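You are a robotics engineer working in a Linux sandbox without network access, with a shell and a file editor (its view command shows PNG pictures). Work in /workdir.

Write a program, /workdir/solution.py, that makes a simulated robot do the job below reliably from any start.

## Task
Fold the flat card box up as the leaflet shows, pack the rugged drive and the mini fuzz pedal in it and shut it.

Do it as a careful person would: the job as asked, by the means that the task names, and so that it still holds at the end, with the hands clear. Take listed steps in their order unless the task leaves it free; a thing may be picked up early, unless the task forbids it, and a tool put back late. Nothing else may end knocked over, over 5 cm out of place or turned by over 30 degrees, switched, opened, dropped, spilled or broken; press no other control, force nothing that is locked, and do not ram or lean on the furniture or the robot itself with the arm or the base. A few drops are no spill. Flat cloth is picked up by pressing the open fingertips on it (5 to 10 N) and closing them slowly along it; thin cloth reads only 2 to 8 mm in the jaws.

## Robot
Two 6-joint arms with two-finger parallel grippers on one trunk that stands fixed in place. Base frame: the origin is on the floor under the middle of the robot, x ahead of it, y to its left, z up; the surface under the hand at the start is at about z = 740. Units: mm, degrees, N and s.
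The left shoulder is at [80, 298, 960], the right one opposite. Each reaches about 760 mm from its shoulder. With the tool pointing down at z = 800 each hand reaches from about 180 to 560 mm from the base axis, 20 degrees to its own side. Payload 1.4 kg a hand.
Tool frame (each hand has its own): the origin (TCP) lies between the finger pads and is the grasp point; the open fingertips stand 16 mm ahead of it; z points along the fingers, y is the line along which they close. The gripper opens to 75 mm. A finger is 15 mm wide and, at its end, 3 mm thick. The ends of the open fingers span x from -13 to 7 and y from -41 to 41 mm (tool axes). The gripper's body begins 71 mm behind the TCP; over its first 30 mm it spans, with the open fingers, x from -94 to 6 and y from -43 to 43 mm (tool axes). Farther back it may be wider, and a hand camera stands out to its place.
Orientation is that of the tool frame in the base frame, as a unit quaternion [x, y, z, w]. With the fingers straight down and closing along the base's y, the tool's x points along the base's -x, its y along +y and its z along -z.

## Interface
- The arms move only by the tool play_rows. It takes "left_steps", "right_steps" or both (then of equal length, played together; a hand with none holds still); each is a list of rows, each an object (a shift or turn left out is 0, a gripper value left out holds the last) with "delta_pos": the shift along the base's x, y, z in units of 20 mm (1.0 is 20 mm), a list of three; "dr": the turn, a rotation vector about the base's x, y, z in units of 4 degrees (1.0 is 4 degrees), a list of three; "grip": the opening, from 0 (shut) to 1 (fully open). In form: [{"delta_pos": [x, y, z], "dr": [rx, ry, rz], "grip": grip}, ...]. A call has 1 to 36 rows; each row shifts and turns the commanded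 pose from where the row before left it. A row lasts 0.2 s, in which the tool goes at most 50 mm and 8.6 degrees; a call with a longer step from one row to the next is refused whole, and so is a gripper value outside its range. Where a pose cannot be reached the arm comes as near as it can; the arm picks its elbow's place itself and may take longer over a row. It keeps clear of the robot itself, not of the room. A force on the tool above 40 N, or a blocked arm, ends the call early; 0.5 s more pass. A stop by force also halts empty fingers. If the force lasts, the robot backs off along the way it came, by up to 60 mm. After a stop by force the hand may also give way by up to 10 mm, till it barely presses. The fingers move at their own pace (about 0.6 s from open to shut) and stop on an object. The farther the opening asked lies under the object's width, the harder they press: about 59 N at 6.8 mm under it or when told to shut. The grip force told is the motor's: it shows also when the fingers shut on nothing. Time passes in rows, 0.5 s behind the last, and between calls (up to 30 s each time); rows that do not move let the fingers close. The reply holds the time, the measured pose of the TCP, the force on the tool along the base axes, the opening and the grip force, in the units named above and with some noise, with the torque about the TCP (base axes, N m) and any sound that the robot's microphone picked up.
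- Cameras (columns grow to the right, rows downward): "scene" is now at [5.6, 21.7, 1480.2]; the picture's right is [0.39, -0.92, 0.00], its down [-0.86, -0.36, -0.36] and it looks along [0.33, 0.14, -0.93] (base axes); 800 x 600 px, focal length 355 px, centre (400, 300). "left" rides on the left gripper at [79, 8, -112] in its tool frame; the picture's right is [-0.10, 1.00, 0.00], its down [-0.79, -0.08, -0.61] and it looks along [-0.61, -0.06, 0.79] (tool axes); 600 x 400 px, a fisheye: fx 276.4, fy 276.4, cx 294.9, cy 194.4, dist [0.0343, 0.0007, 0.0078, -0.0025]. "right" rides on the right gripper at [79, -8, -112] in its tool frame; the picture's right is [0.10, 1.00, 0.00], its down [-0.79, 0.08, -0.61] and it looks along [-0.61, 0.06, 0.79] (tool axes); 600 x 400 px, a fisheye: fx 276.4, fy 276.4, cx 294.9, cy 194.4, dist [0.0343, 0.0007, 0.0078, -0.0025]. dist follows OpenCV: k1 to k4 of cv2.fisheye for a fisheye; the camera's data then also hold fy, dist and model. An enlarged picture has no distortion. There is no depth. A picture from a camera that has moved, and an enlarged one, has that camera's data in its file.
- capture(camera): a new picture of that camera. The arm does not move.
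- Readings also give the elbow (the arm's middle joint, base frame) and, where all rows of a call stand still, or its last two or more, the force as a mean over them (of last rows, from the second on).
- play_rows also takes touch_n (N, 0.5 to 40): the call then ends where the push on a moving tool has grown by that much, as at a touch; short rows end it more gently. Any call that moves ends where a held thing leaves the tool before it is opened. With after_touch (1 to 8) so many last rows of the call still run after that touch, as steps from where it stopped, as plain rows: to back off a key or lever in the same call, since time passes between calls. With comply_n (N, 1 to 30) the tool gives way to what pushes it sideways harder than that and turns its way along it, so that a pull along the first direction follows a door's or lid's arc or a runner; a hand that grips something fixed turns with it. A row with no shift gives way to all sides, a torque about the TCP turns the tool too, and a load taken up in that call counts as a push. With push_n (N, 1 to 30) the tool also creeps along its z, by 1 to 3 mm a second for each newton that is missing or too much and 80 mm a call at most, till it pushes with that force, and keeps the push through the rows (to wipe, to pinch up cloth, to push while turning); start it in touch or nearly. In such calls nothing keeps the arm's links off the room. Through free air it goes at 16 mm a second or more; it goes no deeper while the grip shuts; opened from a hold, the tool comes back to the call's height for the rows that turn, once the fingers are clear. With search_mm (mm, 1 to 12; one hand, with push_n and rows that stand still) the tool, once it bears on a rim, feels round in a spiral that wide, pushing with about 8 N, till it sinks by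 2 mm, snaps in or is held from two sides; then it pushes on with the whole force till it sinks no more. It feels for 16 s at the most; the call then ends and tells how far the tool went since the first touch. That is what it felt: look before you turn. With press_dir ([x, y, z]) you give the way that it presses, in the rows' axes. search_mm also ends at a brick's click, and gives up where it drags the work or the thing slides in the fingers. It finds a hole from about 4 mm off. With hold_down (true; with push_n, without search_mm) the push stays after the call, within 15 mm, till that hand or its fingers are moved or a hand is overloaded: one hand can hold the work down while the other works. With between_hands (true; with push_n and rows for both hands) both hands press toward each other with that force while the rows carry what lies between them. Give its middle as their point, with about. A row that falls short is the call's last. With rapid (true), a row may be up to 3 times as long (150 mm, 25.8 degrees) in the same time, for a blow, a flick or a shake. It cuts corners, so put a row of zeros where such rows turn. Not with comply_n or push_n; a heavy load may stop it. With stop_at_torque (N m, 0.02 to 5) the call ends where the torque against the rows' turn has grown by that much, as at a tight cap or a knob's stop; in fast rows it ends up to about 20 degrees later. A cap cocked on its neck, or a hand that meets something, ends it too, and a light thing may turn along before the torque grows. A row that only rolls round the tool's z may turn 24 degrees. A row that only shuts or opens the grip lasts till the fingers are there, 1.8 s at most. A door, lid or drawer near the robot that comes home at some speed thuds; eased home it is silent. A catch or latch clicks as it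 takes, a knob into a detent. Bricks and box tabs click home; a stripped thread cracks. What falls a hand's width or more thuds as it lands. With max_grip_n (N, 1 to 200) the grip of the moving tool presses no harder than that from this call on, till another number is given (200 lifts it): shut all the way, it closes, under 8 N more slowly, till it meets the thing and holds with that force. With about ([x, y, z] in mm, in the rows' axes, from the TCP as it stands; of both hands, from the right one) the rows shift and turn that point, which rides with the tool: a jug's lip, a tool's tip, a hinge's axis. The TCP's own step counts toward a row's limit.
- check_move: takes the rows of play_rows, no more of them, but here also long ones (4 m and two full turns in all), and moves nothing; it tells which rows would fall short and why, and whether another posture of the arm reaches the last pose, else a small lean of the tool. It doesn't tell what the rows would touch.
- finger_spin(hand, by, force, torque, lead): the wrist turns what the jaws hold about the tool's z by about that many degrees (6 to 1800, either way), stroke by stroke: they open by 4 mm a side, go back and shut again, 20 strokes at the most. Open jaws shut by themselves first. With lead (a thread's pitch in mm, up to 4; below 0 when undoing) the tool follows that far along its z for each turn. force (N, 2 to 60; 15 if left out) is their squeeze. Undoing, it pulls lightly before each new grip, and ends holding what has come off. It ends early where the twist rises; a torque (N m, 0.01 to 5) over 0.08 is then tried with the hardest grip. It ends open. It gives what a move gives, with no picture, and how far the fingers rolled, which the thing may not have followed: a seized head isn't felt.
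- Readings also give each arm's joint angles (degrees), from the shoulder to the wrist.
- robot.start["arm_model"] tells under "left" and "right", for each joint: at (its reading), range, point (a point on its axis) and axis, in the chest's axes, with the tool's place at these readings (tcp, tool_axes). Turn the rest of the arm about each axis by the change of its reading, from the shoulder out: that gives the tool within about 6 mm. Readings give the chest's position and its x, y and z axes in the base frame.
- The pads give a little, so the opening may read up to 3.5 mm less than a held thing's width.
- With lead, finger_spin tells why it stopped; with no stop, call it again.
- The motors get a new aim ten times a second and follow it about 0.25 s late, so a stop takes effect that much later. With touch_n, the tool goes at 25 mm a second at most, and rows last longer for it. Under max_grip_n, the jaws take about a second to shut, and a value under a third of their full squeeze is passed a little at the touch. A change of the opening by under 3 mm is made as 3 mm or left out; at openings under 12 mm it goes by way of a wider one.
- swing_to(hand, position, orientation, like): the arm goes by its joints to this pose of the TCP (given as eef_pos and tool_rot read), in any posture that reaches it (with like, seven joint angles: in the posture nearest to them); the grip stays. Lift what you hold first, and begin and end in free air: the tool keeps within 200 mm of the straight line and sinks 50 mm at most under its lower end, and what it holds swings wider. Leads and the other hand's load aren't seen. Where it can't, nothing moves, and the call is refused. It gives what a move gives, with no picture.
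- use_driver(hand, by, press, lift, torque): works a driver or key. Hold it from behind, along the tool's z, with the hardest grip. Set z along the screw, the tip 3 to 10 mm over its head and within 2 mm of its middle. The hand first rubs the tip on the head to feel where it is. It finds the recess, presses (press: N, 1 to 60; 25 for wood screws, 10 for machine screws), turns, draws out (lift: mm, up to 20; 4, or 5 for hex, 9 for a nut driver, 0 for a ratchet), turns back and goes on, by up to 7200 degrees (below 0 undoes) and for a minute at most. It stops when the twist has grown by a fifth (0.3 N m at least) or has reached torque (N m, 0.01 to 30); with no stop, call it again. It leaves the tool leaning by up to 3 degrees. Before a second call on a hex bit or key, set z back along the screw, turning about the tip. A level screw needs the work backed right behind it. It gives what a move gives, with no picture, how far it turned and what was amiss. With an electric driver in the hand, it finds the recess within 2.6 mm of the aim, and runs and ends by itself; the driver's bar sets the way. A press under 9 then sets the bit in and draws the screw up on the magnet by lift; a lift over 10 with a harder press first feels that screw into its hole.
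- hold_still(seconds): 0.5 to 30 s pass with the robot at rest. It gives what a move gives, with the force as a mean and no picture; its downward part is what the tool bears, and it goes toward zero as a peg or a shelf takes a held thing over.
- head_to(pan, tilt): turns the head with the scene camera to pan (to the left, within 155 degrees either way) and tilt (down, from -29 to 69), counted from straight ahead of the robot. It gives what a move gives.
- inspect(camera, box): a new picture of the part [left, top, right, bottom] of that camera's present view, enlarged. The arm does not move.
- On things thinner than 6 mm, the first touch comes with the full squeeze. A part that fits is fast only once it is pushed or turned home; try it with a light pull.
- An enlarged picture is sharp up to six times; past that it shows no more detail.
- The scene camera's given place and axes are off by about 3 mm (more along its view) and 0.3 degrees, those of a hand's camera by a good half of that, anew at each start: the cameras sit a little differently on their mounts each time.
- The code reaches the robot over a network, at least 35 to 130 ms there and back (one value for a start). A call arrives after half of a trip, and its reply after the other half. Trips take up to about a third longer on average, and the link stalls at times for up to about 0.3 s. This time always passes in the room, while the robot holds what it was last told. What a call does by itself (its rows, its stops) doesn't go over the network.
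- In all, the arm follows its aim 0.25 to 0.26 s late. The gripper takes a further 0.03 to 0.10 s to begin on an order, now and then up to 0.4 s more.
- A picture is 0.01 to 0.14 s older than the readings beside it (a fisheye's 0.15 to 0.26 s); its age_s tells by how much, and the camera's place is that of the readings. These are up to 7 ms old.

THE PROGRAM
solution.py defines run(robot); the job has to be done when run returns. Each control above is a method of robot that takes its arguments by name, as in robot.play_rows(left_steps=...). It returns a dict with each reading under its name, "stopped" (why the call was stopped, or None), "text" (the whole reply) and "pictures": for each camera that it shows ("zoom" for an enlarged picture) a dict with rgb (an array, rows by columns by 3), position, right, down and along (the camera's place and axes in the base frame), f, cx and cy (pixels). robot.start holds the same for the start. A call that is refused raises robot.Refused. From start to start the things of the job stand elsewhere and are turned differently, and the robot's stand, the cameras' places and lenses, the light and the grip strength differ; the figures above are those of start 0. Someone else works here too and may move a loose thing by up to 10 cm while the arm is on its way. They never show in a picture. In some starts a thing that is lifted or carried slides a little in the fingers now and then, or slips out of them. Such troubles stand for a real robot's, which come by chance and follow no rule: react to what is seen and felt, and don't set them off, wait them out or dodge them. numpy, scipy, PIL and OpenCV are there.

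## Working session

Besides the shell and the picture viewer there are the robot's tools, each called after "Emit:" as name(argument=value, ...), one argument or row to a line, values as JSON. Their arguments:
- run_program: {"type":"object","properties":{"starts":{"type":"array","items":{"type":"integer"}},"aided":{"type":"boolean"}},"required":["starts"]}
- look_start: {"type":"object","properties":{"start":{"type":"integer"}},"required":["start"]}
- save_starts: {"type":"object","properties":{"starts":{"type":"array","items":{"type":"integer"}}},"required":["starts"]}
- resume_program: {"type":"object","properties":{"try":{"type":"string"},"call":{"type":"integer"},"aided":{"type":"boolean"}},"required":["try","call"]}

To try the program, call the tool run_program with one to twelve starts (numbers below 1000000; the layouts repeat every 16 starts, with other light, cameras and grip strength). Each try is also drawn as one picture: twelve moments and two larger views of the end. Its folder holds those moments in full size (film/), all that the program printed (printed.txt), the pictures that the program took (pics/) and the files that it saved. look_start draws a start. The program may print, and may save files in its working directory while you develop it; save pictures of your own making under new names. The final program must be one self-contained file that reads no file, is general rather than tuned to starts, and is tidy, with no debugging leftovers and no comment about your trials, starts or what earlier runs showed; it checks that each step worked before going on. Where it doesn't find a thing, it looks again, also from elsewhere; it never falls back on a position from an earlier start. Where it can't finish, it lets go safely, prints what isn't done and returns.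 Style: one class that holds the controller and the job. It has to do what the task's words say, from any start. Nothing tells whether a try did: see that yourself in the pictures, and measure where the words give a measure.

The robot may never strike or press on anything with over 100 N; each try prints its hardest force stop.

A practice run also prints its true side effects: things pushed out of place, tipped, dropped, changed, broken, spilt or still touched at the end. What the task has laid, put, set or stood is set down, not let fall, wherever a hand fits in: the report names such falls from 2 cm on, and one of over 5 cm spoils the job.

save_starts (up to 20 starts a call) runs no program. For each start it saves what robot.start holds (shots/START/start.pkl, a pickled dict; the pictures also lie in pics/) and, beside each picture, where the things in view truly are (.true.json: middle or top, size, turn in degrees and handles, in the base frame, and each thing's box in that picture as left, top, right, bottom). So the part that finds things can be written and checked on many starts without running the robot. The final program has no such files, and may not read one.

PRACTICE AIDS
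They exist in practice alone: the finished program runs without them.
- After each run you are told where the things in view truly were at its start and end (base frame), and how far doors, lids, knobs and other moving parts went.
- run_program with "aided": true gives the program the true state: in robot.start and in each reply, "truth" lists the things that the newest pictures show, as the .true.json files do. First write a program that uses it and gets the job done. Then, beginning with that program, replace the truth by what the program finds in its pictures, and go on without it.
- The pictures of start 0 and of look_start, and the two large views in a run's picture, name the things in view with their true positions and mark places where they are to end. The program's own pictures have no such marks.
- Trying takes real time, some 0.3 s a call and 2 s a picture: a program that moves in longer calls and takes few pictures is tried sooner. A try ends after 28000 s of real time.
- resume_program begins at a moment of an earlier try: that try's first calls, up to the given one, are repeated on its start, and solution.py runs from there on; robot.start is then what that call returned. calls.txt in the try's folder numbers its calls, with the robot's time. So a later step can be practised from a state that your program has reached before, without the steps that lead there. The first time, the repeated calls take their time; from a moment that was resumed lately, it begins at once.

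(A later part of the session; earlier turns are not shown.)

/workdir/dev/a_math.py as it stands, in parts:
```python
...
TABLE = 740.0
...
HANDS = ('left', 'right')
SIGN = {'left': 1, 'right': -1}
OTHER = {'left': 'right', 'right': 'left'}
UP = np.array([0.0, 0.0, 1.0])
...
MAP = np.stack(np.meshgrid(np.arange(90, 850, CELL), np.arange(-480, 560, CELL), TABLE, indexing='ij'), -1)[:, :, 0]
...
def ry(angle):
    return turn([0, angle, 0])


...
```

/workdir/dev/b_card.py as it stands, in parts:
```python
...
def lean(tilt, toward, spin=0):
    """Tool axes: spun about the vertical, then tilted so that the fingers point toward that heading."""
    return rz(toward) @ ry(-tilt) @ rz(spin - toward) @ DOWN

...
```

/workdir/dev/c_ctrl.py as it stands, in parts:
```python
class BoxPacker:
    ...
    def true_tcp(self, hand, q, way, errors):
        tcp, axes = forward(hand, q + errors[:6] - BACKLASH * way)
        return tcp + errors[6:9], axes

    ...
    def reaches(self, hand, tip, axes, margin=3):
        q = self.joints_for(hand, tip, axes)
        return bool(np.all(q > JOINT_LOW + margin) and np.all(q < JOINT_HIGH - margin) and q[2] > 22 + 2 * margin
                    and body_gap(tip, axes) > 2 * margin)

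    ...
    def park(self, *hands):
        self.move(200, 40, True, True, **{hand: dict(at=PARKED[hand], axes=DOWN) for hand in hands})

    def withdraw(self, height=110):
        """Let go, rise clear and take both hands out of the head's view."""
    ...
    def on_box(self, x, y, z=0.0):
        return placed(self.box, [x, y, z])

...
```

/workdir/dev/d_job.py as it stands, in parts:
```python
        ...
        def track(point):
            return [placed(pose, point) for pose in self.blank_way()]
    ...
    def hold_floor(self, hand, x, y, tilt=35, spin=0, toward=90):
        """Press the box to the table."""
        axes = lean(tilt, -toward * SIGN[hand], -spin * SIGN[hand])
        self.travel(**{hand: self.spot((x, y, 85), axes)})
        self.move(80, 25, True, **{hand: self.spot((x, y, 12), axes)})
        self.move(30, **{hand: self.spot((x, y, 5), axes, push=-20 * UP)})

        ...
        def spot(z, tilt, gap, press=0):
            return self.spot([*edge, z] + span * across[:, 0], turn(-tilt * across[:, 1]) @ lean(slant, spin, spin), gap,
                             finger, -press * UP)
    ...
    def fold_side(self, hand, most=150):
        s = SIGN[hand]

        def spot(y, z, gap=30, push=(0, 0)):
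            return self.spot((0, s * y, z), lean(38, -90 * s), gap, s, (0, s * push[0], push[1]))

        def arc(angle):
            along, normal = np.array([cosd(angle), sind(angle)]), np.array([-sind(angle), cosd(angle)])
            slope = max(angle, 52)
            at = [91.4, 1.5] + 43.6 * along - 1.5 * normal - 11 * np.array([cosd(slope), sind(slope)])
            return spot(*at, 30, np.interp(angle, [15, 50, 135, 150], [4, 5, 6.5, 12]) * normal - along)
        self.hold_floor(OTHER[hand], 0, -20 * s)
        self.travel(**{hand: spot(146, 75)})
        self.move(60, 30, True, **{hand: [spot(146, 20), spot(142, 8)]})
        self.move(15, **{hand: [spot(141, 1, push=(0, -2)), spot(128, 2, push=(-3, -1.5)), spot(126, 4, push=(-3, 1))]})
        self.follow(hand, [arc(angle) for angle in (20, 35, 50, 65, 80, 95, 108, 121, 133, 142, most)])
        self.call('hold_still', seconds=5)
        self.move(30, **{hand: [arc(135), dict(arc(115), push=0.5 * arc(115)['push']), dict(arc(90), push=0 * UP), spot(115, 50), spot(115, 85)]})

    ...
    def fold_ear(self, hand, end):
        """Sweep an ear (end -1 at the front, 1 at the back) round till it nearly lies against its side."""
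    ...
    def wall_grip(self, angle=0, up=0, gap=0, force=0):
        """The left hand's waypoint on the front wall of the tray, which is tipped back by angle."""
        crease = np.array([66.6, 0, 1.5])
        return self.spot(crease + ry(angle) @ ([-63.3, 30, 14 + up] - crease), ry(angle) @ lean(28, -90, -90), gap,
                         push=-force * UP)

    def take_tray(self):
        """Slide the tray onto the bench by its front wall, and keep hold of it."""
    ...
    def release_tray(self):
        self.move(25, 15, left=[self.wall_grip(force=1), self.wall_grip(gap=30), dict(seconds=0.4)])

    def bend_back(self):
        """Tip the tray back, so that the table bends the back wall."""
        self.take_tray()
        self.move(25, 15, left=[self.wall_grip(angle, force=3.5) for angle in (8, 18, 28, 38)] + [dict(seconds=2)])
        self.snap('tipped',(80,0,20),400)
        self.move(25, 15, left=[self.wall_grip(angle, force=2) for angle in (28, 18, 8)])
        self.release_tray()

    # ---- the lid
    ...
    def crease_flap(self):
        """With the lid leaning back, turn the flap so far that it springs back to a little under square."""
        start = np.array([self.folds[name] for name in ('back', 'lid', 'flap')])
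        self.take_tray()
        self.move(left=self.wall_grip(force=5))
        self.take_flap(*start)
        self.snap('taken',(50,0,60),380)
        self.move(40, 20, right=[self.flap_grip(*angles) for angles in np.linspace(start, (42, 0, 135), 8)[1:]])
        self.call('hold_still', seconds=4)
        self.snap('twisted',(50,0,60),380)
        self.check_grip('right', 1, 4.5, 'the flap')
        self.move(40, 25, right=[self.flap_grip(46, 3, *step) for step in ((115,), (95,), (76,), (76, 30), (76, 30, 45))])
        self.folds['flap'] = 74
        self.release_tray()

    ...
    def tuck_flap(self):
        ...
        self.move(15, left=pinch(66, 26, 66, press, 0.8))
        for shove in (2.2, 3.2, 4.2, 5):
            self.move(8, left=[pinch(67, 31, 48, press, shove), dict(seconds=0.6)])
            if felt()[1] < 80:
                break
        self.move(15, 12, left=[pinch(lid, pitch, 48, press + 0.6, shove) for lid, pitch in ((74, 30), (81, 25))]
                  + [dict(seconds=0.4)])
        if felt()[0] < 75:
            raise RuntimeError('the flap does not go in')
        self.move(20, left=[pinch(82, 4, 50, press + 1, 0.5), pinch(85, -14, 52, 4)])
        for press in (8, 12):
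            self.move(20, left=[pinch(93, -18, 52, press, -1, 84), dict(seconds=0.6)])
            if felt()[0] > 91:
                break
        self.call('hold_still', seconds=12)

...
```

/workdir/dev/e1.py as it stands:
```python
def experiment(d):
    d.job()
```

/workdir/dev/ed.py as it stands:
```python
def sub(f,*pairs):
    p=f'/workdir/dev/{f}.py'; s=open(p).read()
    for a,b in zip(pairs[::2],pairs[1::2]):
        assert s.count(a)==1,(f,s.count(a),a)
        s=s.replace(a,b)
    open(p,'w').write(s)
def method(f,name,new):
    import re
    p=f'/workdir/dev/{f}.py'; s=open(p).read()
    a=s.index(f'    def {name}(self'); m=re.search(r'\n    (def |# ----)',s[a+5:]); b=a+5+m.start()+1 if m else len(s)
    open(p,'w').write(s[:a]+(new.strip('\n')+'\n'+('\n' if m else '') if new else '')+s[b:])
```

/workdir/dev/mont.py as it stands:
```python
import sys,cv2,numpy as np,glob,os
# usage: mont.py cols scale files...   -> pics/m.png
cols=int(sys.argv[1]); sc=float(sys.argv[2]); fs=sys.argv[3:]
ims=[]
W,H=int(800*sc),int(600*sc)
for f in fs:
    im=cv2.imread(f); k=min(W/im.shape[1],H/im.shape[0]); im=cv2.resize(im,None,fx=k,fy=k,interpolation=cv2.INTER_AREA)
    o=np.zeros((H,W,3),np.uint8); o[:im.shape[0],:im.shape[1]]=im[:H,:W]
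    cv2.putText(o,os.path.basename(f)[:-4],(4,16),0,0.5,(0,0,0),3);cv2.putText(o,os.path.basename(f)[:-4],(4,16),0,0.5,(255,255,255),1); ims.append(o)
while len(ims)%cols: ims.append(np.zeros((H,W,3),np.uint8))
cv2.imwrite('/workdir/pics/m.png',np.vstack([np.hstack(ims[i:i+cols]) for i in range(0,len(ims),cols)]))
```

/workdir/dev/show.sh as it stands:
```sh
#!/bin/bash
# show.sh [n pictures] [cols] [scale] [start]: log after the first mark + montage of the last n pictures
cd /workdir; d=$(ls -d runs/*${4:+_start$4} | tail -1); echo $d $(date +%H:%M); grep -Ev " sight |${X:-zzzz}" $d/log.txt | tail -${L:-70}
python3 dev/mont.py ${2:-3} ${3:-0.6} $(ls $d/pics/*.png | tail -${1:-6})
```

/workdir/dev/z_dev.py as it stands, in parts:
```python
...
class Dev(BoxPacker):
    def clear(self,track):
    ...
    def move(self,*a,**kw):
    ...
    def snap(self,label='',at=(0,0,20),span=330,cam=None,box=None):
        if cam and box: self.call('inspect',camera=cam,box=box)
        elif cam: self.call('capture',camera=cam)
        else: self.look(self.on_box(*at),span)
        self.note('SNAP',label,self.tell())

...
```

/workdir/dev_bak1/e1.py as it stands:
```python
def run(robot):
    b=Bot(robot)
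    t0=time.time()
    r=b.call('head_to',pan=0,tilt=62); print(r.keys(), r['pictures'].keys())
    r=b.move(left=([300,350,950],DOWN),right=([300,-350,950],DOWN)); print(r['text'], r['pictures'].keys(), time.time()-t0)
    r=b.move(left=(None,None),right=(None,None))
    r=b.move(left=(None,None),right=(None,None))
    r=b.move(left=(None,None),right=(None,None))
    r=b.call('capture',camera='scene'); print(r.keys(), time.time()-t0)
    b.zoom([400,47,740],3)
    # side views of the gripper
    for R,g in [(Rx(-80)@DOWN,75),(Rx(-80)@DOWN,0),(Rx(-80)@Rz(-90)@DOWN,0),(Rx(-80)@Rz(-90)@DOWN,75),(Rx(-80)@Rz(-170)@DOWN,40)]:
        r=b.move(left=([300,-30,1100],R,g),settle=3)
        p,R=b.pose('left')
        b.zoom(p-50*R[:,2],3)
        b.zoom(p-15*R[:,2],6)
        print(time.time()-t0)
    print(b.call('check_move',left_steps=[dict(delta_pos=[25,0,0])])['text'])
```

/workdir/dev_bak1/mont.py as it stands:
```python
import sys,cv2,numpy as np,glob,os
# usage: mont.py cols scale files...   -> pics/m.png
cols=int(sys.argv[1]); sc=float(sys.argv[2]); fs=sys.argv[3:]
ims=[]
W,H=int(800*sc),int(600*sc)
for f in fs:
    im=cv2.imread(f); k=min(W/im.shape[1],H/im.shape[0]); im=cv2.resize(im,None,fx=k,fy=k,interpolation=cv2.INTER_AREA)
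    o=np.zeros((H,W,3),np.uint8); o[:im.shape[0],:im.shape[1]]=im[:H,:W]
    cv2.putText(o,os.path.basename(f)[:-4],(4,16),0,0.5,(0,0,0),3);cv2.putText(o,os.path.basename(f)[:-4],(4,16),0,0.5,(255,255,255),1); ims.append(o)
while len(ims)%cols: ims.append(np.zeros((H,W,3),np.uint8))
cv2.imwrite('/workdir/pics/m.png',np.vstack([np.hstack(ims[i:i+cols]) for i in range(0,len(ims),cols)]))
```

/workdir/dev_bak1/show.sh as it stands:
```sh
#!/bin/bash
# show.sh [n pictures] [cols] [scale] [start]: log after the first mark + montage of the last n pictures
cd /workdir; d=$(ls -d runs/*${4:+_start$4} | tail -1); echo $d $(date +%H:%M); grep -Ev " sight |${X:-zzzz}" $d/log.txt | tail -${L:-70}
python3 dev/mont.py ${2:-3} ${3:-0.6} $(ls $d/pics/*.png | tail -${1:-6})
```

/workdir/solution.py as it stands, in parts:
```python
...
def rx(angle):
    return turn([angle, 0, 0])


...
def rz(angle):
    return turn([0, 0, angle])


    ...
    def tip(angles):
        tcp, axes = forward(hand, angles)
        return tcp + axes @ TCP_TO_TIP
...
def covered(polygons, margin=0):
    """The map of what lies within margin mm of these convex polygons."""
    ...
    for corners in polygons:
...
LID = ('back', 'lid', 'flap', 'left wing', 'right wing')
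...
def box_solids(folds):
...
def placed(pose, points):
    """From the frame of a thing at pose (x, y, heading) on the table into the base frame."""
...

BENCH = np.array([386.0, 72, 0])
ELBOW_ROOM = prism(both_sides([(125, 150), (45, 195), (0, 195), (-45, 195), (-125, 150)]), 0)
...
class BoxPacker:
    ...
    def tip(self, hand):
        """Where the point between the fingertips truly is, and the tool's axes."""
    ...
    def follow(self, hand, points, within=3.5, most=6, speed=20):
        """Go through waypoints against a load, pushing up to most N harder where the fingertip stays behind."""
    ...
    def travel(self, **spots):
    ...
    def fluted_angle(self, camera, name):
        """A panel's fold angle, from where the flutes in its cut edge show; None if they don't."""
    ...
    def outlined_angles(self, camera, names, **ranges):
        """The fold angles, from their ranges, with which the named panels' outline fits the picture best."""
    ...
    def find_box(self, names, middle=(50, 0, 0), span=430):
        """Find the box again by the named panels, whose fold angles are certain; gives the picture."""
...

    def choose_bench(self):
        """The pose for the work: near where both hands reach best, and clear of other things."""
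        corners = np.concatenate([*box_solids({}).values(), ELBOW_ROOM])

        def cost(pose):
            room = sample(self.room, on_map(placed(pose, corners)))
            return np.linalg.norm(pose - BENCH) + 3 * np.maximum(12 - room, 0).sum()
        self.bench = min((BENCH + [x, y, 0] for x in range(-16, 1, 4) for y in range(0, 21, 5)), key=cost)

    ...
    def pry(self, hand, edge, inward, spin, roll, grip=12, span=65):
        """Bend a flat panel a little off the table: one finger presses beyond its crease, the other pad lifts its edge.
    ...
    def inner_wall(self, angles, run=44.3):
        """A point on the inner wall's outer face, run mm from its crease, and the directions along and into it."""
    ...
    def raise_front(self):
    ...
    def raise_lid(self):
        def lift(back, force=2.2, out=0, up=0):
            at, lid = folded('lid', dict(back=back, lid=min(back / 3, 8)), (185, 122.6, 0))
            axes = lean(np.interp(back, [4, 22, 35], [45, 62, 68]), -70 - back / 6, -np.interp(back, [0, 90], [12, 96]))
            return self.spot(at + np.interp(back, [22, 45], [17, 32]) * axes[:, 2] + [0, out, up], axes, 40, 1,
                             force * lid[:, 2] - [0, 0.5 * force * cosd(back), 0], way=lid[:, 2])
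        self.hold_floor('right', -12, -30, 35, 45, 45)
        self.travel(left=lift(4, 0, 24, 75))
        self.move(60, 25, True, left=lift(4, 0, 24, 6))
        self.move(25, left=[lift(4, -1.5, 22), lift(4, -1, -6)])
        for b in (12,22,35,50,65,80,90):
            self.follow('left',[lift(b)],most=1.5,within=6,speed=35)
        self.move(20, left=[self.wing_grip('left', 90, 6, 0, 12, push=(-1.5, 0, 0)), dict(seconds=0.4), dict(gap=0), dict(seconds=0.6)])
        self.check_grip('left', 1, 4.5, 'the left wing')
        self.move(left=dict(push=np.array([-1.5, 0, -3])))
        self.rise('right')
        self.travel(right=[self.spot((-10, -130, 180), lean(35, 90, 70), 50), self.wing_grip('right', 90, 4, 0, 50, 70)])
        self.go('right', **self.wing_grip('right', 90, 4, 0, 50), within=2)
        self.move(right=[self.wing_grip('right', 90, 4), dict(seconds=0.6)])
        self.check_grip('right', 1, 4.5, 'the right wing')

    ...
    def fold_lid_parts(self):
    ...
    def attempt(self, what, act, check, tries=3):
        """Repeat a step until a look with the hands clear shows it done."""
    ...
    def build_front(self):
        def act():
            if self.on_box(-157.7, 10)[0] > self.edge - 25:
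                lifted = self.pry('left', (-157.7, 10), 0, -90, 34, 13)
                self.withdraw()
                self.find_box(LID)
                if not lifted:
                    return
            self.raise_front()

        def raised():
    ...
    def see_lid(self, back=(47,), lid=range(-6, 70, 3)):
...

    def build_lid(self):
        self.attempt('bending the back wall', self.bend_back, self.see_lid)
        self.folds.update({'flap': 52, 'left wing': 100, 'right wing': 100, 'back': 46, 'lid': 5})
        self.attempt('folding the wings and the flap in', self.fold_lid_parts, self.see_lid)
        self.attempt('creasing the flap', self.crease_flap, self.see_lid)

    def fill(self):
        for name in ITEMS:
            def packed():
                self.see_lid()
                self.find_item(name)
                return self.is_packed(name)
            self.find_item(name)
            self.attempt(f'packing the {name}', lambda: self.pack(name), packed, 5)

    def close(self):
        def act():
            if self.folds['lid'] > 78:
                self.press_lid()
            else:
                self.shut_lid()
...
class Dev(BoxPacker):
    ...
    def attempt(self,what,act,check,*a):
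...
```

View /workdir/pics/m.png

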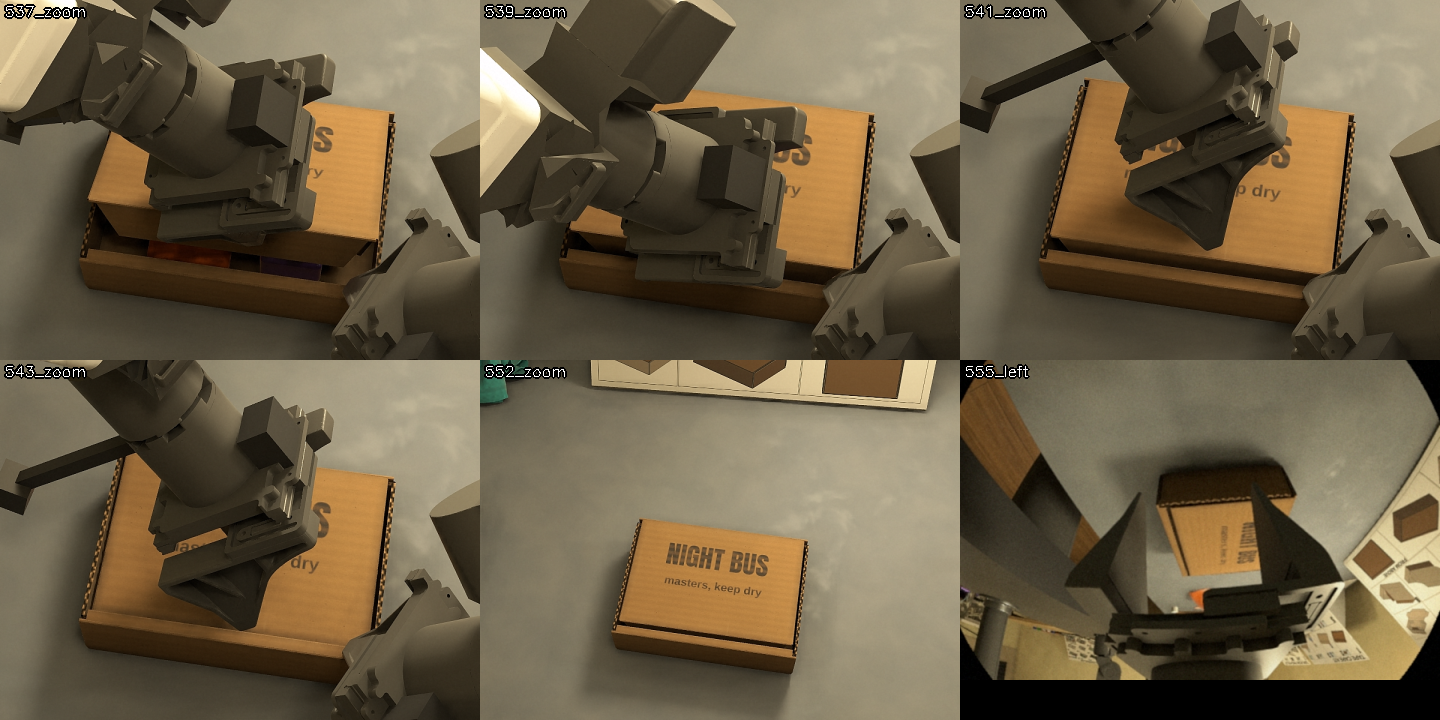

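Emit:
resume_program(
  try="085_start9",
  call=466,
  aided=true,
)

```text
start 9: the program ran to its end; ended at 1016 s after 31 calls; force stops 0; side effects: none; picture: runs/103_start9/film.png
truly, at the start (base frame, mm): flat card box middle [394.0, 47.0, 741.0], turned -71.0 degrees; rugged drive middle [507.0, -165.0, 749.0], turned 179.0 degrees; flat card box inside top [396.0, 48.0, 743.0], turned -71.0 degrees; mini fuzz pedal middle [299.0, -156.0, 756.0], turned -137.0 degrees; dust brush middle [500.0, -255.0, 776.0], turned -90.0 degrees; duster middle [386.0, -344.0, 756.0], its own corners [[372.0, -228.0, 742.0], [313.0, -317.0, 741.0], [302.0, -437.0, 741.0], [453.0, -351.0, 741.0]], 29% lying open; swab tube middle [500.0, -315.0, 780.0], turned -90.0 degrees; flat card box left front ear middle [272.0, 124.0, 741.0], turned to -0.0 degrees (shut 90.0, open 0.0); flat card box left side middle [357.0, 154.0, 741.0], turned to 0.0 degrees (shut 90.0, open 0.0); flat card box right front ear middle [346.0, -89.0, 741.0], turned to -0.0 degrees (shut 90.0, open 0.0); flat card box front wall middle [311.0, 18.0, 741.0], turned to -0.0 degrees (shut 90.0, open 0.0); flat card box wall top middle [287.0, 10.0, 741.0], turned to -0.0 degrees (shut 90.0, open 0.0); flat card box inner wall middle [264.0, 2.0, 741.0], turned to -0.0 degrees (shut 90.0, open 0.0); flat card box right side middle [431.0, -59.0, 741.0], turned to 0.0 degrees (shut 90.0, open 0.0); flat card box left back ear middle [440.0, 183.0, 741.0], turned to 0.0 degrees (shut 90.0, open 0.0); flat card box back wall middle [478.0, 77.0, 741.0], turned to -0.0 degrees (shut 90.0, open 0.0)
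truly, at the end (base frame, mm): flat card box middle [383.0, 68.0, 741.0], turned -89.0 degrees; flat card box inside top [384.0, 68.0, 743.0], turned -89.0 degrees; cleaner bottle cap middle [241.0, -420.0, 748.0], turned 90.0 degrees; folded teal t-shirt middle [365.0, 457.0, 771.0], turned -89.0 degrees; duster middle [386.0, -344.0, 756.0], its own corners [[372.0, -228.0, 742.0], [313.0, -317.0, 741.0], [302.0, -437.0, 741.0], [453.0, -351.0, 741.0]], 29% lying open; folded teal t-shirt middle [373.0, 462.0, 750.0], turned -91.0 degrees; head cleaner bottle middle [495.0, -435.0, 780.0], turned -90.0 degrees; swab tube middle [500.0, -315.0, 780.0], turned -90.0 degrees; flat card box left side middle [381.0, 160.0, 763.0], turned to 89.7 degrees (shut 90.0, open 0.0); flat card box left lid wing middle [385.0, 152.0, 770.0], turned to 102.3 degrees (shut 90.0, open 0.0); dust brush middle [500.0, -255.0, 776.0], turned -90.0 degrees; caddy middle [364.0, -600.0, 766.0], turned -90.0 degrees; flat card box wall top middle [319.0, 67.0, 785.0], turned to 85.5 degrees (shut 90.0, open 0.0); flat card box lid flap middle [327.0, 67.0, 769.0], turned to 87.1 degrees (shut 90.0, open 0.0); flat card box front wall middle [316.0, 67.0, 763.0], turned to 89.3 degrees (shut 90.0, open 0.0); flat card box inner wall middle [323.0, 67.0, 764.0], turned to 93.5 degrees (shut 90.0, open 0.0)
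truly, parts that move: flat card box left front ear turns from 90 (shut) to 0 (open) degrees: -0 at the start, -0 to 89.9 on the way, 89.5 at the end; flat card box left side turns from 90 (shut) to 0 (open) degrees: 0 at the start, 0 to 89.7 on the way, 89.7 at the end; flat card box right front ear turns from 90 (shut) to 0 (open) degrees: -0 at the start, -0 to -0 on the way, -0 at the end; flat card box front wall turns from 90 (shut) to 0 (open) degrees: -0 at the start, -0 to 90.6 on the way, 89.3 at the end; flat card box wall top turns from 90 (shut) to 0 (open) degrees: -0 at the start, -0 to 85.5 on the way, 85.5 at the end; flat card box inner wall turns from 90 (shut) to 0 (open) degrees: -0 at the start, -0 to 100.9 on the way, 93.5 at the end; flat card box right side turns from 90 (shut) to 0 (open) degrees: 0 at the start, 0 to 89.5 on the way, 89.5 at the end; flat card box left back ear turns from 90 (shut) to 0 (open) degrees: 0 at the start, 0 to 93 on the way, 89.3 at the end
```

```bash
cd /workdir && X="mv (travel|go|rise|park)" dev/show.sh 6 3 0.6 | cut -c1-260
```

```text
runs/103_start9 09:56
467 box [389.5  73.3   0.8] 0.8
467 === MARK a16 t 942.9
467 TRY shutting the lid
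470   mv hold_rim r [-64.  -76.3  44.6] err [-0.5 -3.3 -2.4] F [-1.1 -3.1 16.2] w 0.0
472   mv hook_lid l [170.4 -17.1  97.4] err [ 0.1  0.3 -0.5] F [ 0.8 -2.2  3.3] w 74.9
473   mv hook_lid l [ -8.8 -14.5 124.6] err [-0.2  2.8 -3. ] F [ 9.  -3.  -0.2] w 74.9
474   mv tuck_flap l [-32.8 -19.3  82.8] err [5.6 0.7 2. ] F [1.7 1.6 5.8] w 74.9
475 SNAP  B=91 I=96 lw=103 L=60 fl=75 T=83 box=[383, 68, 741],1,t0
475 felt 62.5 76.8
476   mv tuck_flap l [-31.3 -19.   77.9] err [ 0.7  1.  -2.2] F [-8.   1.1  2. ] w 66.1
477 SNAP  L=66
478   mv tuck_flap l [-22.8 -17.2  72.7] err [ 0.6  2.8 -4. ] F [ 5.7 -2.6  0. ] w 48.3
479 SNAP  B=85 L=75 fl=105 rb=92
479 felt 69.6 75.7
480   mv tuck_flap l [-29.  -16.8  53.5] err [ 0.3  3.2 -2. ] F [0.5 0.5 6.2] w 48.3
481 SNAP  B=86 L=86 fl=102 rb=89
481 felt 82.3 77.4
482   mv tuck_flap l [-25.6 -18.4  63.3] err [ 6.2  1.6 -2. ] F [-7.4  1.5  4.2] w 51.4
483 SNAP  B=87 F=89 I=94 L=89 fl=93 T=84
484   mv tuck_flap l [-34.7 -15.3  50.9] err [ 4.6  4.7 -1.4] F [ 3.8 -0.2  5.4] w 51.4
485 SNAP  B=91 lw=102 ls=90 L=92 fl=88 rb=90 rw=102 T=85
485 felt 93.4 79.7
488   mv withdraw l [-34.3 -14.7  85.2] err  F [ 1.4 -0.1 -0.3] w 74.5
493 box [389.5  74.3   1.1] 0.8
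493 item pedal [393.5  43.4  -2. ] 0 -1.4
497 CHECK shutting the lid True ls=90/89 rs=89/89 lf=90/0 rf=90/0 lb=89/91 rb=89/96 F=89/89 T=86/85 I=94/95 B=87/88 L=92/92 fl=87/86 lw=102/103 rw=102/103 box [389.5  74.3   1.1] err [6.5 6.3 0.1] t0
497 === MARK end t 1015.6
```

```bash
cd /workdir && cat dev/mk.py dev/dry.py dev/dryall.py dev/data.py; sed -n 1,166p dev/a_math.py | grep -nE "^def |^[A-Z_]+ ?[=,]" | cut -c1-170; ls runs/084_start8/film | head -20
```

```text
# mk.py experiment.py [run mark] : builds solution.py; prints the call number to resume from
import sys,pickle,base64,glob,zlib
src=''.join(open(f).read() for f in sorted(glob.glob('/workdir/dev/[a-z]_*.py')))
st=''
if len(sys.argv)>2:
    n,s=pickle.load(open(glob.glob(f'/workdir/runs/{sys.argv[2]}*')[0]+'/states.pkl','rb'))[sys.argv[3]]; st=base64.b64encode(zlib.compress(s)).decode(); print('resume call',n)
open('/workdir/solution.py','w').write(src+f'\nSTATE={st!r}\nVERBOSE=True\n'+open(sys.argv[1]).read())
# offline dry run: perfect tracking, no pictures
import os,numpy as np
if not os.environ.get('NODRY'):
  os.chdir('/tmp'); G={}; exec(compile(open('/workdir/solution.py').read(),'sol','exec'),G); H=G['HANDS']
  now={h+k:v for h in H for k,v in (('_eef_pos',[300,G['SIGN'][h]*300,1000]),('_tool_rot',[0,1,0,0]),('_gripper_width',2.2),('_finger_force',0),('_ft_force',[0,0,0]),('_wrist_torque',[0,0,0]))}; now.update(t=0,stopped=None,text='')
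  class R: start=now
  class Dry(G['Dev']):
    def joints(s,h): return s.planned[h][2] if h in s.planned else np.array([0,10,80,85,90,0.])
    def call(s,*a,**k): return now
    def look(s,*a,**k): pass
    cheat=snap=anchor=see_lid=see_sides=find_box=find_item=check_grip=job=look
    def mark(s,n): s.last=n
    def note(s,*a): pass
    def tell(s,*a): return ''
    def play(s,track,*a):
        import traceback; fr=[f for f in traceback.extract_stack() if f.filename=='sol' and f.name not in('move','travel','follow','go')][-1]; w=(fr.name,fr.lineno)
        c=s.clear(track)
        if (c[0][0]<8 or c[1][0]<-5) and (w,0) not in said: said.add((w,0)); print('DRY clear',c,w)
        for h in track:
            s.push[h],s.opening[h]=track[h][-1][2],track[h][-1][1]
            for q,_,_ in track[h]:
                t,A=s.true_tcp(h,q,0,s.errors[h]); t=t+A@G['TCP_TO_TIP']
                if not s.reaches(h,t,A,2) and (w,1) not in said: said.add((w,1)); print('DRY reach',h,w,q.round(),t.round())
        return now
  said=set(); G['VERBOSE']=False
  try: G['experiment'](Dry(R))
  except Exception as e:
    import traceback; print('DRY EXC',[(f.name,f.lineno) for f in traceback.extract_tb(e.__traceback__)][1:],repr(e))
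# dry.py : helper for offline reach / clearance questions
import glob,os,numpy as np
os.chdir('/tmp')
src=''.join(open(f).read() for f in sorted(glob.glob('/workdir/dev/[a-z]_*.py')))
STATE='';VERBOSE=False
exec(src)
class R: start={h+k:v for h in HANDS for k,v in (('_eef_pos',[300,SIGN[h]*300,1000]),('_tool_rot',[0,1,0,0]))}
d=BoxPacker(R); d.box=np.array([390,75,0.])
def Q(h,w): return d.joints_for(h,w['at'],w['axes'])
def ok(h,w): return d.reaches(h,w['at'],w['axes'])
def pair(l,r): return ok('left',l),ok('right',r),clearance(Q('left',l),Q('right',r)) if np.isfinite([Q('left',l),Q('right',r)]).all() else None
def experiment(d):
  for bench in ([386,72,0],[376,62,-4],[396,82,4],[376,82,4],[396,62,-4],[376,82,-4],[376,62,4]):
    d.bench=BENCH.copy(); d.room=np.full(MAP.shape[:2],80.); d.edge=200; print(bench)
    for f,a in [('pry',('left',(0,135),-90,0,18)),('pry',('right',(0,-135),90,0,18)),('fold_side',('left',)),('fold_side',('right',)),('nudge_side',('left',)),('nudge_side',('right',)),
      ('ears',('left',)),('ears',('right',)),('pry',('left',(-157.7,10),0,-90,34,13)),('raise_front',()),('lock_front',()),('bend_back',()),('crease_flap',()),('fold_lid_parts',()),('shut_lid',())]:
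        d.box=np.array(bench,float); d.folds.update(back=46,lid=5,flap=52); d.park(*HANDS)
        try:
            if f=='ears':
                d.hold_floor(OTHER[a[0]], -8, -22 * SIGN[a[0]], 33, 15); d.fold_ear(a[0],SIGN[a[0]]); d.fold_ear(a[0],-SIGN[a[0]])
            else: getattr(d,f)(*a)
            d.withdraw()
        except RuntimeError as e: print('  ',f,a,e)
# dataset helper: exec after the sources
import pickle,glob,json,os
from PIL import Image
np.set_printoptions(precision=1, suppress=True, linewidth=220)
NAME={'front wall':'front','wall top':'top','inner wall':'inner','back wall':'back','lid flap':'flap','left lid wing':'left wing','right lid wing':'right wing'}
def load_cam(f):
    c=json.load(open(f[:-3]+'json')); c['rgb']=np.array(Image.open(f).convert('RGB')); return c
def shots(run):
    d=glob.glob(f'/workdir/runs/{run}*')[0]; S=pickle.load(open(d+'/shots.pkl','rb'))
    fs=[f for f in sorted(glob.glob(d+'/pics/*.png'),key=lambda f:int(os.path.basename(f).split('_')[0]))][-len(S):]
    for s,f in zip(S,fs):
        s['file']=f; s['st']=pickle.loads(s['state']); T=s['st']['truth']
        s['folds']={NAME.get(k[14:],k[14:]):t['now'] for k,t in T.items() if 'now' in t and k.startswith('flat card box')}
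        t=T['flat card box']; s['box']=np.array([*t['centre'][:2],t['yaw']+90])+s['st'].get('off',0)
    return S
def shot(run,num): return [s for s in shots(run) if os.path.basename(s['file']).startswith(f'{num}_')][0]
10:TABLE = 740.0
11:CARD = 3.0
12:HANDS = ('left', 'right')
13:SIGN = {'left': 1, 'right': -1}
14:OTHER = {'left': 'right', 'right': 'left'}
15:UP = np.array([0.0, 0.0, 1.0])
16:DOWN = np.diag([-1.0, 1.0, -1.0])
17:MIRROR = np.diag([1.0, -1.0, 1.0])
18:PARKED = {hand: np.array([250.0, s * 380, 960]) for hand, s in SIGN.items()}
21:CELL = 3.0
22:MAP = np.stack(np.meshgrid(np.arange(90, 850, CELL), np.arange(-480, 560, CELL), TABLE, indexing='ij'), -1)[:, :, 0]
25:JOINT_LOW = np.array([-148.0, -88, 19, -88, 2, -118])
26:JOINT_HIGH = np.array([173.0, 118, 175, 88, 178, 118])
27:STIFFNESS = np.array([80.0, 80, 80, 10, 10, 10])
28:BACKLASH = np.array([0.18, 0.07, 0.0, 0.14, 0.15, 0.14])
29:WRIST_TO_TCP = np.array([44.0, 0.0, 166.3])
30:TCP_TO_TIP = np.array([-3.0, 0.0, 16.0])
31:FLEX = np.array([0.3, 0.3, 0.15])
32:HAND_HULL = np.array([[89, 0, -145, 29], [-55, 0, -205, 48], [0, 50, -97, 18], [0, -50, -97, 18], [-82, 0, -105, 45],
35:BODY_CORNER = np.array([146.0, 859.0])
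38:def turn(vector):
43:def turn_of(matrix):
47:def rx(angle):
51:def ry(angle):
55:def rz(angle):
59:def cosd(angle):
63:def sind(angle):
67:def atand(y, x):
71:def wrap(angle, period=360):
75:def links(hand, q):
89:def forward(hand, q):
94:def inverse(hand, tcp, axes):
111:def jacobian(hand, q):
120:def friction(q):
128:def body_gap(tip, axes, gap=0):
134:def project(camera, points):
147:def sample(image, pixels, outside=0.0):
150:def on_map(points):
155:def covered(polygons, margin=0):
163:def distances(free):
00_0s.png
01_27s.png
02_81s.png
03_116s.png
04_171s.png
05_234s.png
06_365s.png
07_507s.png
08_626s.png
09_732s.png
10_874s.png
11_957s.png
```

View /workdir/runs/084_start8/film.png

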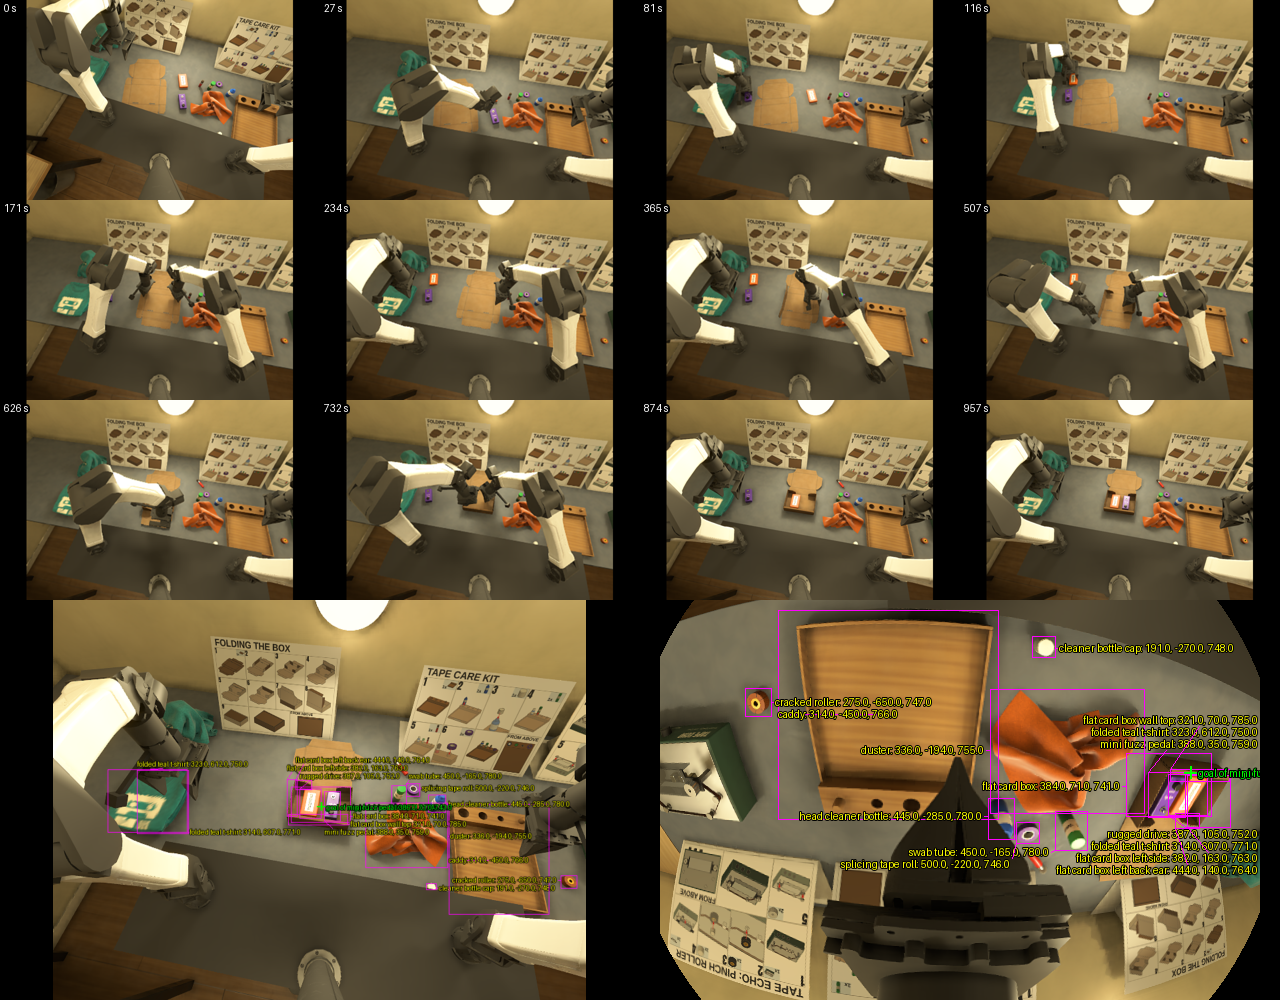

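```bash
cd /workdir && cat > /tmp/p.py <<'E'
exec(open('dev/ed.py').read())
sub('d_job', """            raise RuntimeError('the flap does not go in')
""", """            raise RuntimeError('the flap does not go in')
        self.move(40, right=[dict(push=0 * UP), dict(at=self.on_box(-85, -90, 58))])
""",
"""            return self.spot((0, s * y, z), lean(38, -90 * s), gap, s, (0, s * push[0], push[1]))""",
"""            return self.spot((-15, s * y, z), lean(38, -90 * s) @ ry(-18), gap, s, (0, s * push[0], push[1]))""",
"self.hold_floor(OTHER[hand], 0, -20 * s)","self.hold_floor(OTHER[hand], -15, -20 * s)")
sub('mk',"""            for q,_,_ in track[h]:
                t,A=s.true_tcp(h,q,0,s.errors[h]); t=t+A@G['TCP_TO_TIP']
""","""            for q,g,_ in track[h]:
                t,A=s.true_tcp(h,q,0,s.errors[h]); t=t+A@G['TCP_TO_TIP']
                if 'SWEEP' in G: G['SWEEP'].append((fr.name,h,t,A,g))
""","cheat=snap=anchor=see_lid=","cheat=snap=anchor=sight_item=see_lid=")
E
python3 /tmp/p.py; cat > dev/sweep.py <<'E'
SWEEP=[]
def body(g):
    P=[(x,y,z-16) for x in np.linspace(-91,9,12) for y in np.linspace(-43,43,10) for z in (-71,-86,-101,-120)]
    P+=[(x,s*(g/2+3+.2*u),-u) for u in np.linspace(0,87,10) for x in np.linspace(-7-.7*u,7,6) for s in (1,-1)]
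    P+=[(x,y,z) for x in (65,80,100) for y in (-25,0,25) for z in (-120,-140)]
    return np.array(P,float)
def experiment(d):
  for bench,caddies in (([390,72,0],((364,-500),(414,-500),(464,-450))),([390,82,0],((464,-450),(314,-450))),([390,92,0],((314,-450),)),([374,92,0],((314,-450),))):
    d.bench=np.array(bench,float); d.room=np.full(MAP.shape[:2],80.); d.edge=200; print(bench); SWEEP.clear()
    for f,a in [('pry',('right',(0,-135),90,0,18)),('fold_side',('left',)),('fold_side',('right',)),('nudge_side',('left',)),('nudge_side',('right',)),
      ('ears',('left',)),('ears',('right',)),('raise_front',()),('lock_front',()),('crease_flap',()),('fold_lid_parts',()),('shut_lid',())]:
        d.box=np.array(bench,float); d.folds.update(back=46,lid=5,flap=52); d.park(*HANDS)
        try:
            if f=='ears':
                d.hold_floor(OTHER[a[0]], -8, -22 * SIGN[a[0]], 33, 15); d.fold_ear(a[0],SIGN[a[0]]); d.fold_ear(a[0],-SIGN[a[0]])
            else: getattr(d,f)(*a)
            d.withdraw()
        except RuntimeError as e: print('  ',f,a,e)
    for c in caddies:
        best={}
        for n,h,t,A,g in SWEEP:
            if h=='right':
                P=body(g)@A.T+t
                for k,(o,r,H) in dict(brush=((136,345),7,72),tube=((136,285),11,80),bottle=((131,165),16,80)).items():
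                    dist=np.hypot(np.maximum(np.linalg.norm(P[:,:2]-np.add(c,o),axis=1)-r,0),np.maximum(P[:,2]-TABLE-H,0)).min()
                    best[n,k]=min(best.get((n,k),99),dist)
        print('  ',c,{k:round(v) for k,v in best.items() if v<25})
E
python3 dev/mk.py dev/sweep.py
```

```text
[390, 72, 0]
   (364, -500) {}
   (414, -500) {}
   (464, -450) {}
[390, 82, 0]
   (464, -450) {}
   (314, -450) {('pry', 'brush'): 13, ('withdraw', 'brush'): 20, ('rise', 'brush'): 20, ('fold_side', 'brush'): 19, ('fold_side', 'tube'): 10, ('fold_ear', 'brush'): 9, ('fold_wing', 'tube'): 23, ('release_wing', 'tube'): 23}
[390, 92, 0]
   (314, -450) {('pry', 'brush'): 23, ('fold_side', 'brush'): 15, ('fold_side', 'tube'): 15, ('fold_ear', 'brush'): 8, ('fold_wing', 'tube'): 23, ('release_wing', 'tube'): 23}
[374, 92, 0]
   (314, -450) {('pry', 'brush'): 24, ('fold_ear', 'brush'): 6, ('fold_wing', 'tube'): 25, ('release_wing', 'tube'): 24}
```

```bash
cd /workdir && cat > /tmp/p.py <<'E'
exec(open('dev/ed.py').read())
sub('b_card','BENCH = np.array([386.0, 72, 0])','BENCH = np.array([390.0, 72, 0])')
method('c_see','choose_bench','''    def choose_bench(self, nearer=0):
        """The pose for the work: near where both hands reach best, well on the table and clear of other things."""
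        def cost(pose):
            area = covered([placed(pose, corners) for corners in (*box_solids({}).values(), ELBOW_ROOM)])
            return np.linalg.norm(pose - BENCH) + np.maximum(8 - self.room[area], 0).sum() / 10
        self.bench = min((np.maximum(BENCH + [-x, y, 0], [self.edge + 74, 0, 0])
                          for x in range(0, nearer + 1, 4) for y in range(0, 21, 5)), key=cost)
''')
method('d_job','raise_front','''    def raise_front(self, start=None):
        """Lift the front panels by their edge and crease the wall's top.

        With a start angle there is room for the finger beside the edge; else it slides up to it on the table."""
        def lift(front, depth, force=1.0, off=0):
            edge = self.inner_wall((front, min(front / 2, 6) * force, min(front / 2, 5) * force))[0]
            inward = [-66.6, 50, 1.5] - edge
            inward /= np.linalg.norm(inward)
            way = np.cross(inward, [0, 1, 0])
            tilt = np.interp(front, [0, 50, 90], [8 if start is None else 20, 20, 14])
            at = edge - depth * ry(-tilt)[:, 2] - [off, 0, 0]
            push = np.interp(front, [0, 10, 30], [-1.5, 3.3, 2.8]) * way + np.interp(front, [12, 55], [5.5, 0]) * inward
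            return self.spot(at, ry(-tilt) @ rx(-np.interp(front, [25, 60], [0, 20])) @ lean(0, 0, -90),
                             np.interp(front, [30, 70], [70, 42]), -1, force * push, way=way)

        def crease(top, ahead, down):
            at = self.inner_wall((90, top, 6), 15)[0]
            return self.spot(at, ry(-12) @ rx(-20) @ lean(0, 0, -90), 42, -1, (ahead, 0, -down))
        self.hold_floor('right', 15, -30, 30, 55)
        if start is None:
            self.travel(left=lift(0, -75, 0, -2))
            self.move(50, 25, True, left=[lift(0, -35, 0, 6), lift(0, -6, 0, 6)])
            self.move(15, left=[dict(lift(0, 0, 0, 5), push=-2 * UP), dict(lift(0, 1), seconds=1)])
        else:
            self.travel(left=lift(start, -55, 0, -20))
            self.move(40, 25, True, left=[lift(start, -15, 0, 2), lift(start, 13, 0, 6)])
            self.move(15, left=dict(lift(start + 3, 15), seconds=1))
        for front, depth in ((12, 16), (20, 17), (32, 18), (46, 21), (60, 25), (75, 29), (88, 30)):
            if front > (start or 0) + 3:
                self.follow('left', [lift(front, depth)], most=2)
        for step in ((12, 6, 2), (25, 7, 5), (40, 6.5, 8), (55, 5, 11), (70, 3, 14), (82, 1.5, 16), (90, 1, 17)):
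            self.move(15, left=[crease(*step), dict(seconds=0.6)])
        self.move(30, left=[dict(seconds=3), crease(70, 2, 6), crease(50, 0, 0)])
        at = self.tip('left')[0]
        self.move(50, left=[dict(at=at + rz(self.box[2]) @ [-35, 0, up]) for up in (5, 50)])
''')
sub('e_run',"""            if self.on_box(-157.7, 10)[0] > self.edge - 25:
                lifted = self.pry('left', (-157.7, 10), 0, -90, 34, 13)
                self.withdraw()
                self.find_box(LID)
                if not lifted:
                    return
            self.raise_front()
""","""            if self.folds['front'] > 14 or self.on_box(-157.7, 10)[0] < self.edge - 25:
                self.raise_front(self.folds['front'])
            elif self.pry('left', (-157.7, 10), 0, -90, 34, 13):
                self.withdraw()
                self.find_box(LID)
                self.raise_front()
""")
method('e_run','build_lid','''    def build_lid(self):
        def bent():
            self.see_lid(range(0, 50, 2), (0,))
            return self.folds['back'] > 5

        def folded_in():
            camera = self.see_lid()
            for hand in HANDS:
                self.folds[hand + ' wing'] = self.fluted_angle(camera, hand + ' wing') or 0
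            self.folds.update(self.outlined_angles(camera, LID, flap=range(0, 100, 4)))
            return min(self.folds['left wing'], self.folds['right wing']) > 86

        def fold():
            self.fold_lid_parts()
            self.folds.update({'flap': 52, 'left wing': 100, 'right wing': 100})
        self.choose_bench(20)
        self.attempt('bending the back wall', self.bend_back, bent)
        self.attempt('folding the wings and the flap in', fold, folded_in, 1)
        self.attempt('creasing the flap', self.crease_flap, folded_in)
''')
sub('d_job',"""        self.travel(left=lift(4, 0, 24, 75))
        self.move(60, 25, True, left=lift(4, 0, 24, 6))
        self.move(25, left=[lift(4, -1.5, 22), lift(4, -1, -6)])
        for b in (12,22,35,50,65,80,90):
            self.follow('left',[lift(b)],most=1.5,within=6,speed=35)
""","""        start = max(4, self.folds['back'] + self.folds['lid'] - 10)
        press = -1.0 * (start < 6)
        self.travel(left=lift(start, 0, 24, 75))
        self.move(60, 25, True, left=lift(start, 0, 24 + start / 2, 6))
        self.move(25, left=[lift(start, 1.5 * press, 22), lift(start, press, -6)])
        for back in (12, 22, 35, 50, 65, 80, 90):
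            if back > start:
                self.follow('left', [lift(back)], 6, 1.5, 35)
""")
E
python3 /tmp/p.py; cat > dev/dryall.py <<'E'
def experiment(d):
  for bench in ([390,72,0],[370,92,0],[408,72,0],[414,82,3]):
    d.bench=np.array(bench,float); d.room=np.full(MAP.shape[:2],80.); d.edge=200; print(bench)
    for f,a in [('pry',('left',(0,135),-90,0,18)),('pry',('right',(0,-135),90,0,18)),('fold_side',('left',)),('fold_side',('right',)),('nudge_side',('left',)),('nudge_side',('right',)),
      ('ears',('left',)),('ears',('right',)),('pry',('left',(-157.7,10),0,-90,34,13)),('raise_front',()),('raise_front',(0,)),('raise_front',(25,)),('lock_front',()),('bend_back',()),('crease_flap',()),('fold_lid_parts',()),('shut_lid',())]:
        d.box=np.array(bench,float); d.folds.update(back=46 if f!='fold_lid_parts' else 12,lid=5,flap=52); d.park(*HANDS)
        if bench[0]<380 and f not in ('bend_back','crease_flap','fold_lid_parts','shut_lid'): continue
        try:
            if f=='ears':
                d.hold_floor(OTHER[a[0]], -8, -22 * SIGN[a[0]], 33, 15); d.fold_ear(a[0],SIGN[a[0]]); d.fold_ear(a[0],-SIGN[a[0]])
            else: getattr(d,f)(*a)
            d.withdraw()
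        except RuntimeError as e: print('  ',f,a,e)
E
python3 dev/mk.py dev/dryall.py; grep -n "def raise_front" solution.py
```

```text
[390, 72, 0]
[370, 92, 0]
[408, 72, 0]
   bend_back () the left hand does not reach [380. 102. 831.] [ 19.   58.4  59.1  90.   51.6 -70.9]
[414, 82, 3]
   ears ('right',) the right hand does not reach [478.  33. 765.] [36.9 81.6 16.2 74.1 92.3 33.9]
DRY reach left ('bend_back', 1180) [ 17.  57.  61.  88.  51. -69.] [384. 110. 831.]
1096:    def raise_front(self, start=None):
```

```bash
cd /workdir && cat > /tmp/p.py <<'E'
exec(open('dev/ed.py').read())
sub('c_see','self.edge + 74','self.edge + 70')
method('d_job','bend_back','''    def bend_back(self):
        """Tip the tray back, so that the table bends the back wall."""
        self.take_tray()
        arc = [self.wall_grip(angle, force=3.5) for angle in (8, 18, 28, 33, 38)]
        arc = [point for point in arc if self.reaches('left', point['at'], point['axes'], 0)]
        self.move(25, 15, left=arc + [dict(seconds=2)] + [self.wall_grip(angle, force=2) for angle in (28, 18, 8)])
        self.release_tray()
''')
sub('d_job',"        self.snap('taken',(50,0,60),380)\n","","        self.snap('twisted',(50,0,60),380)\n","")
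E
python3 /tmp/p.py; python3 dev/mk.py dev/e1.py
```

```text
(no output)
```

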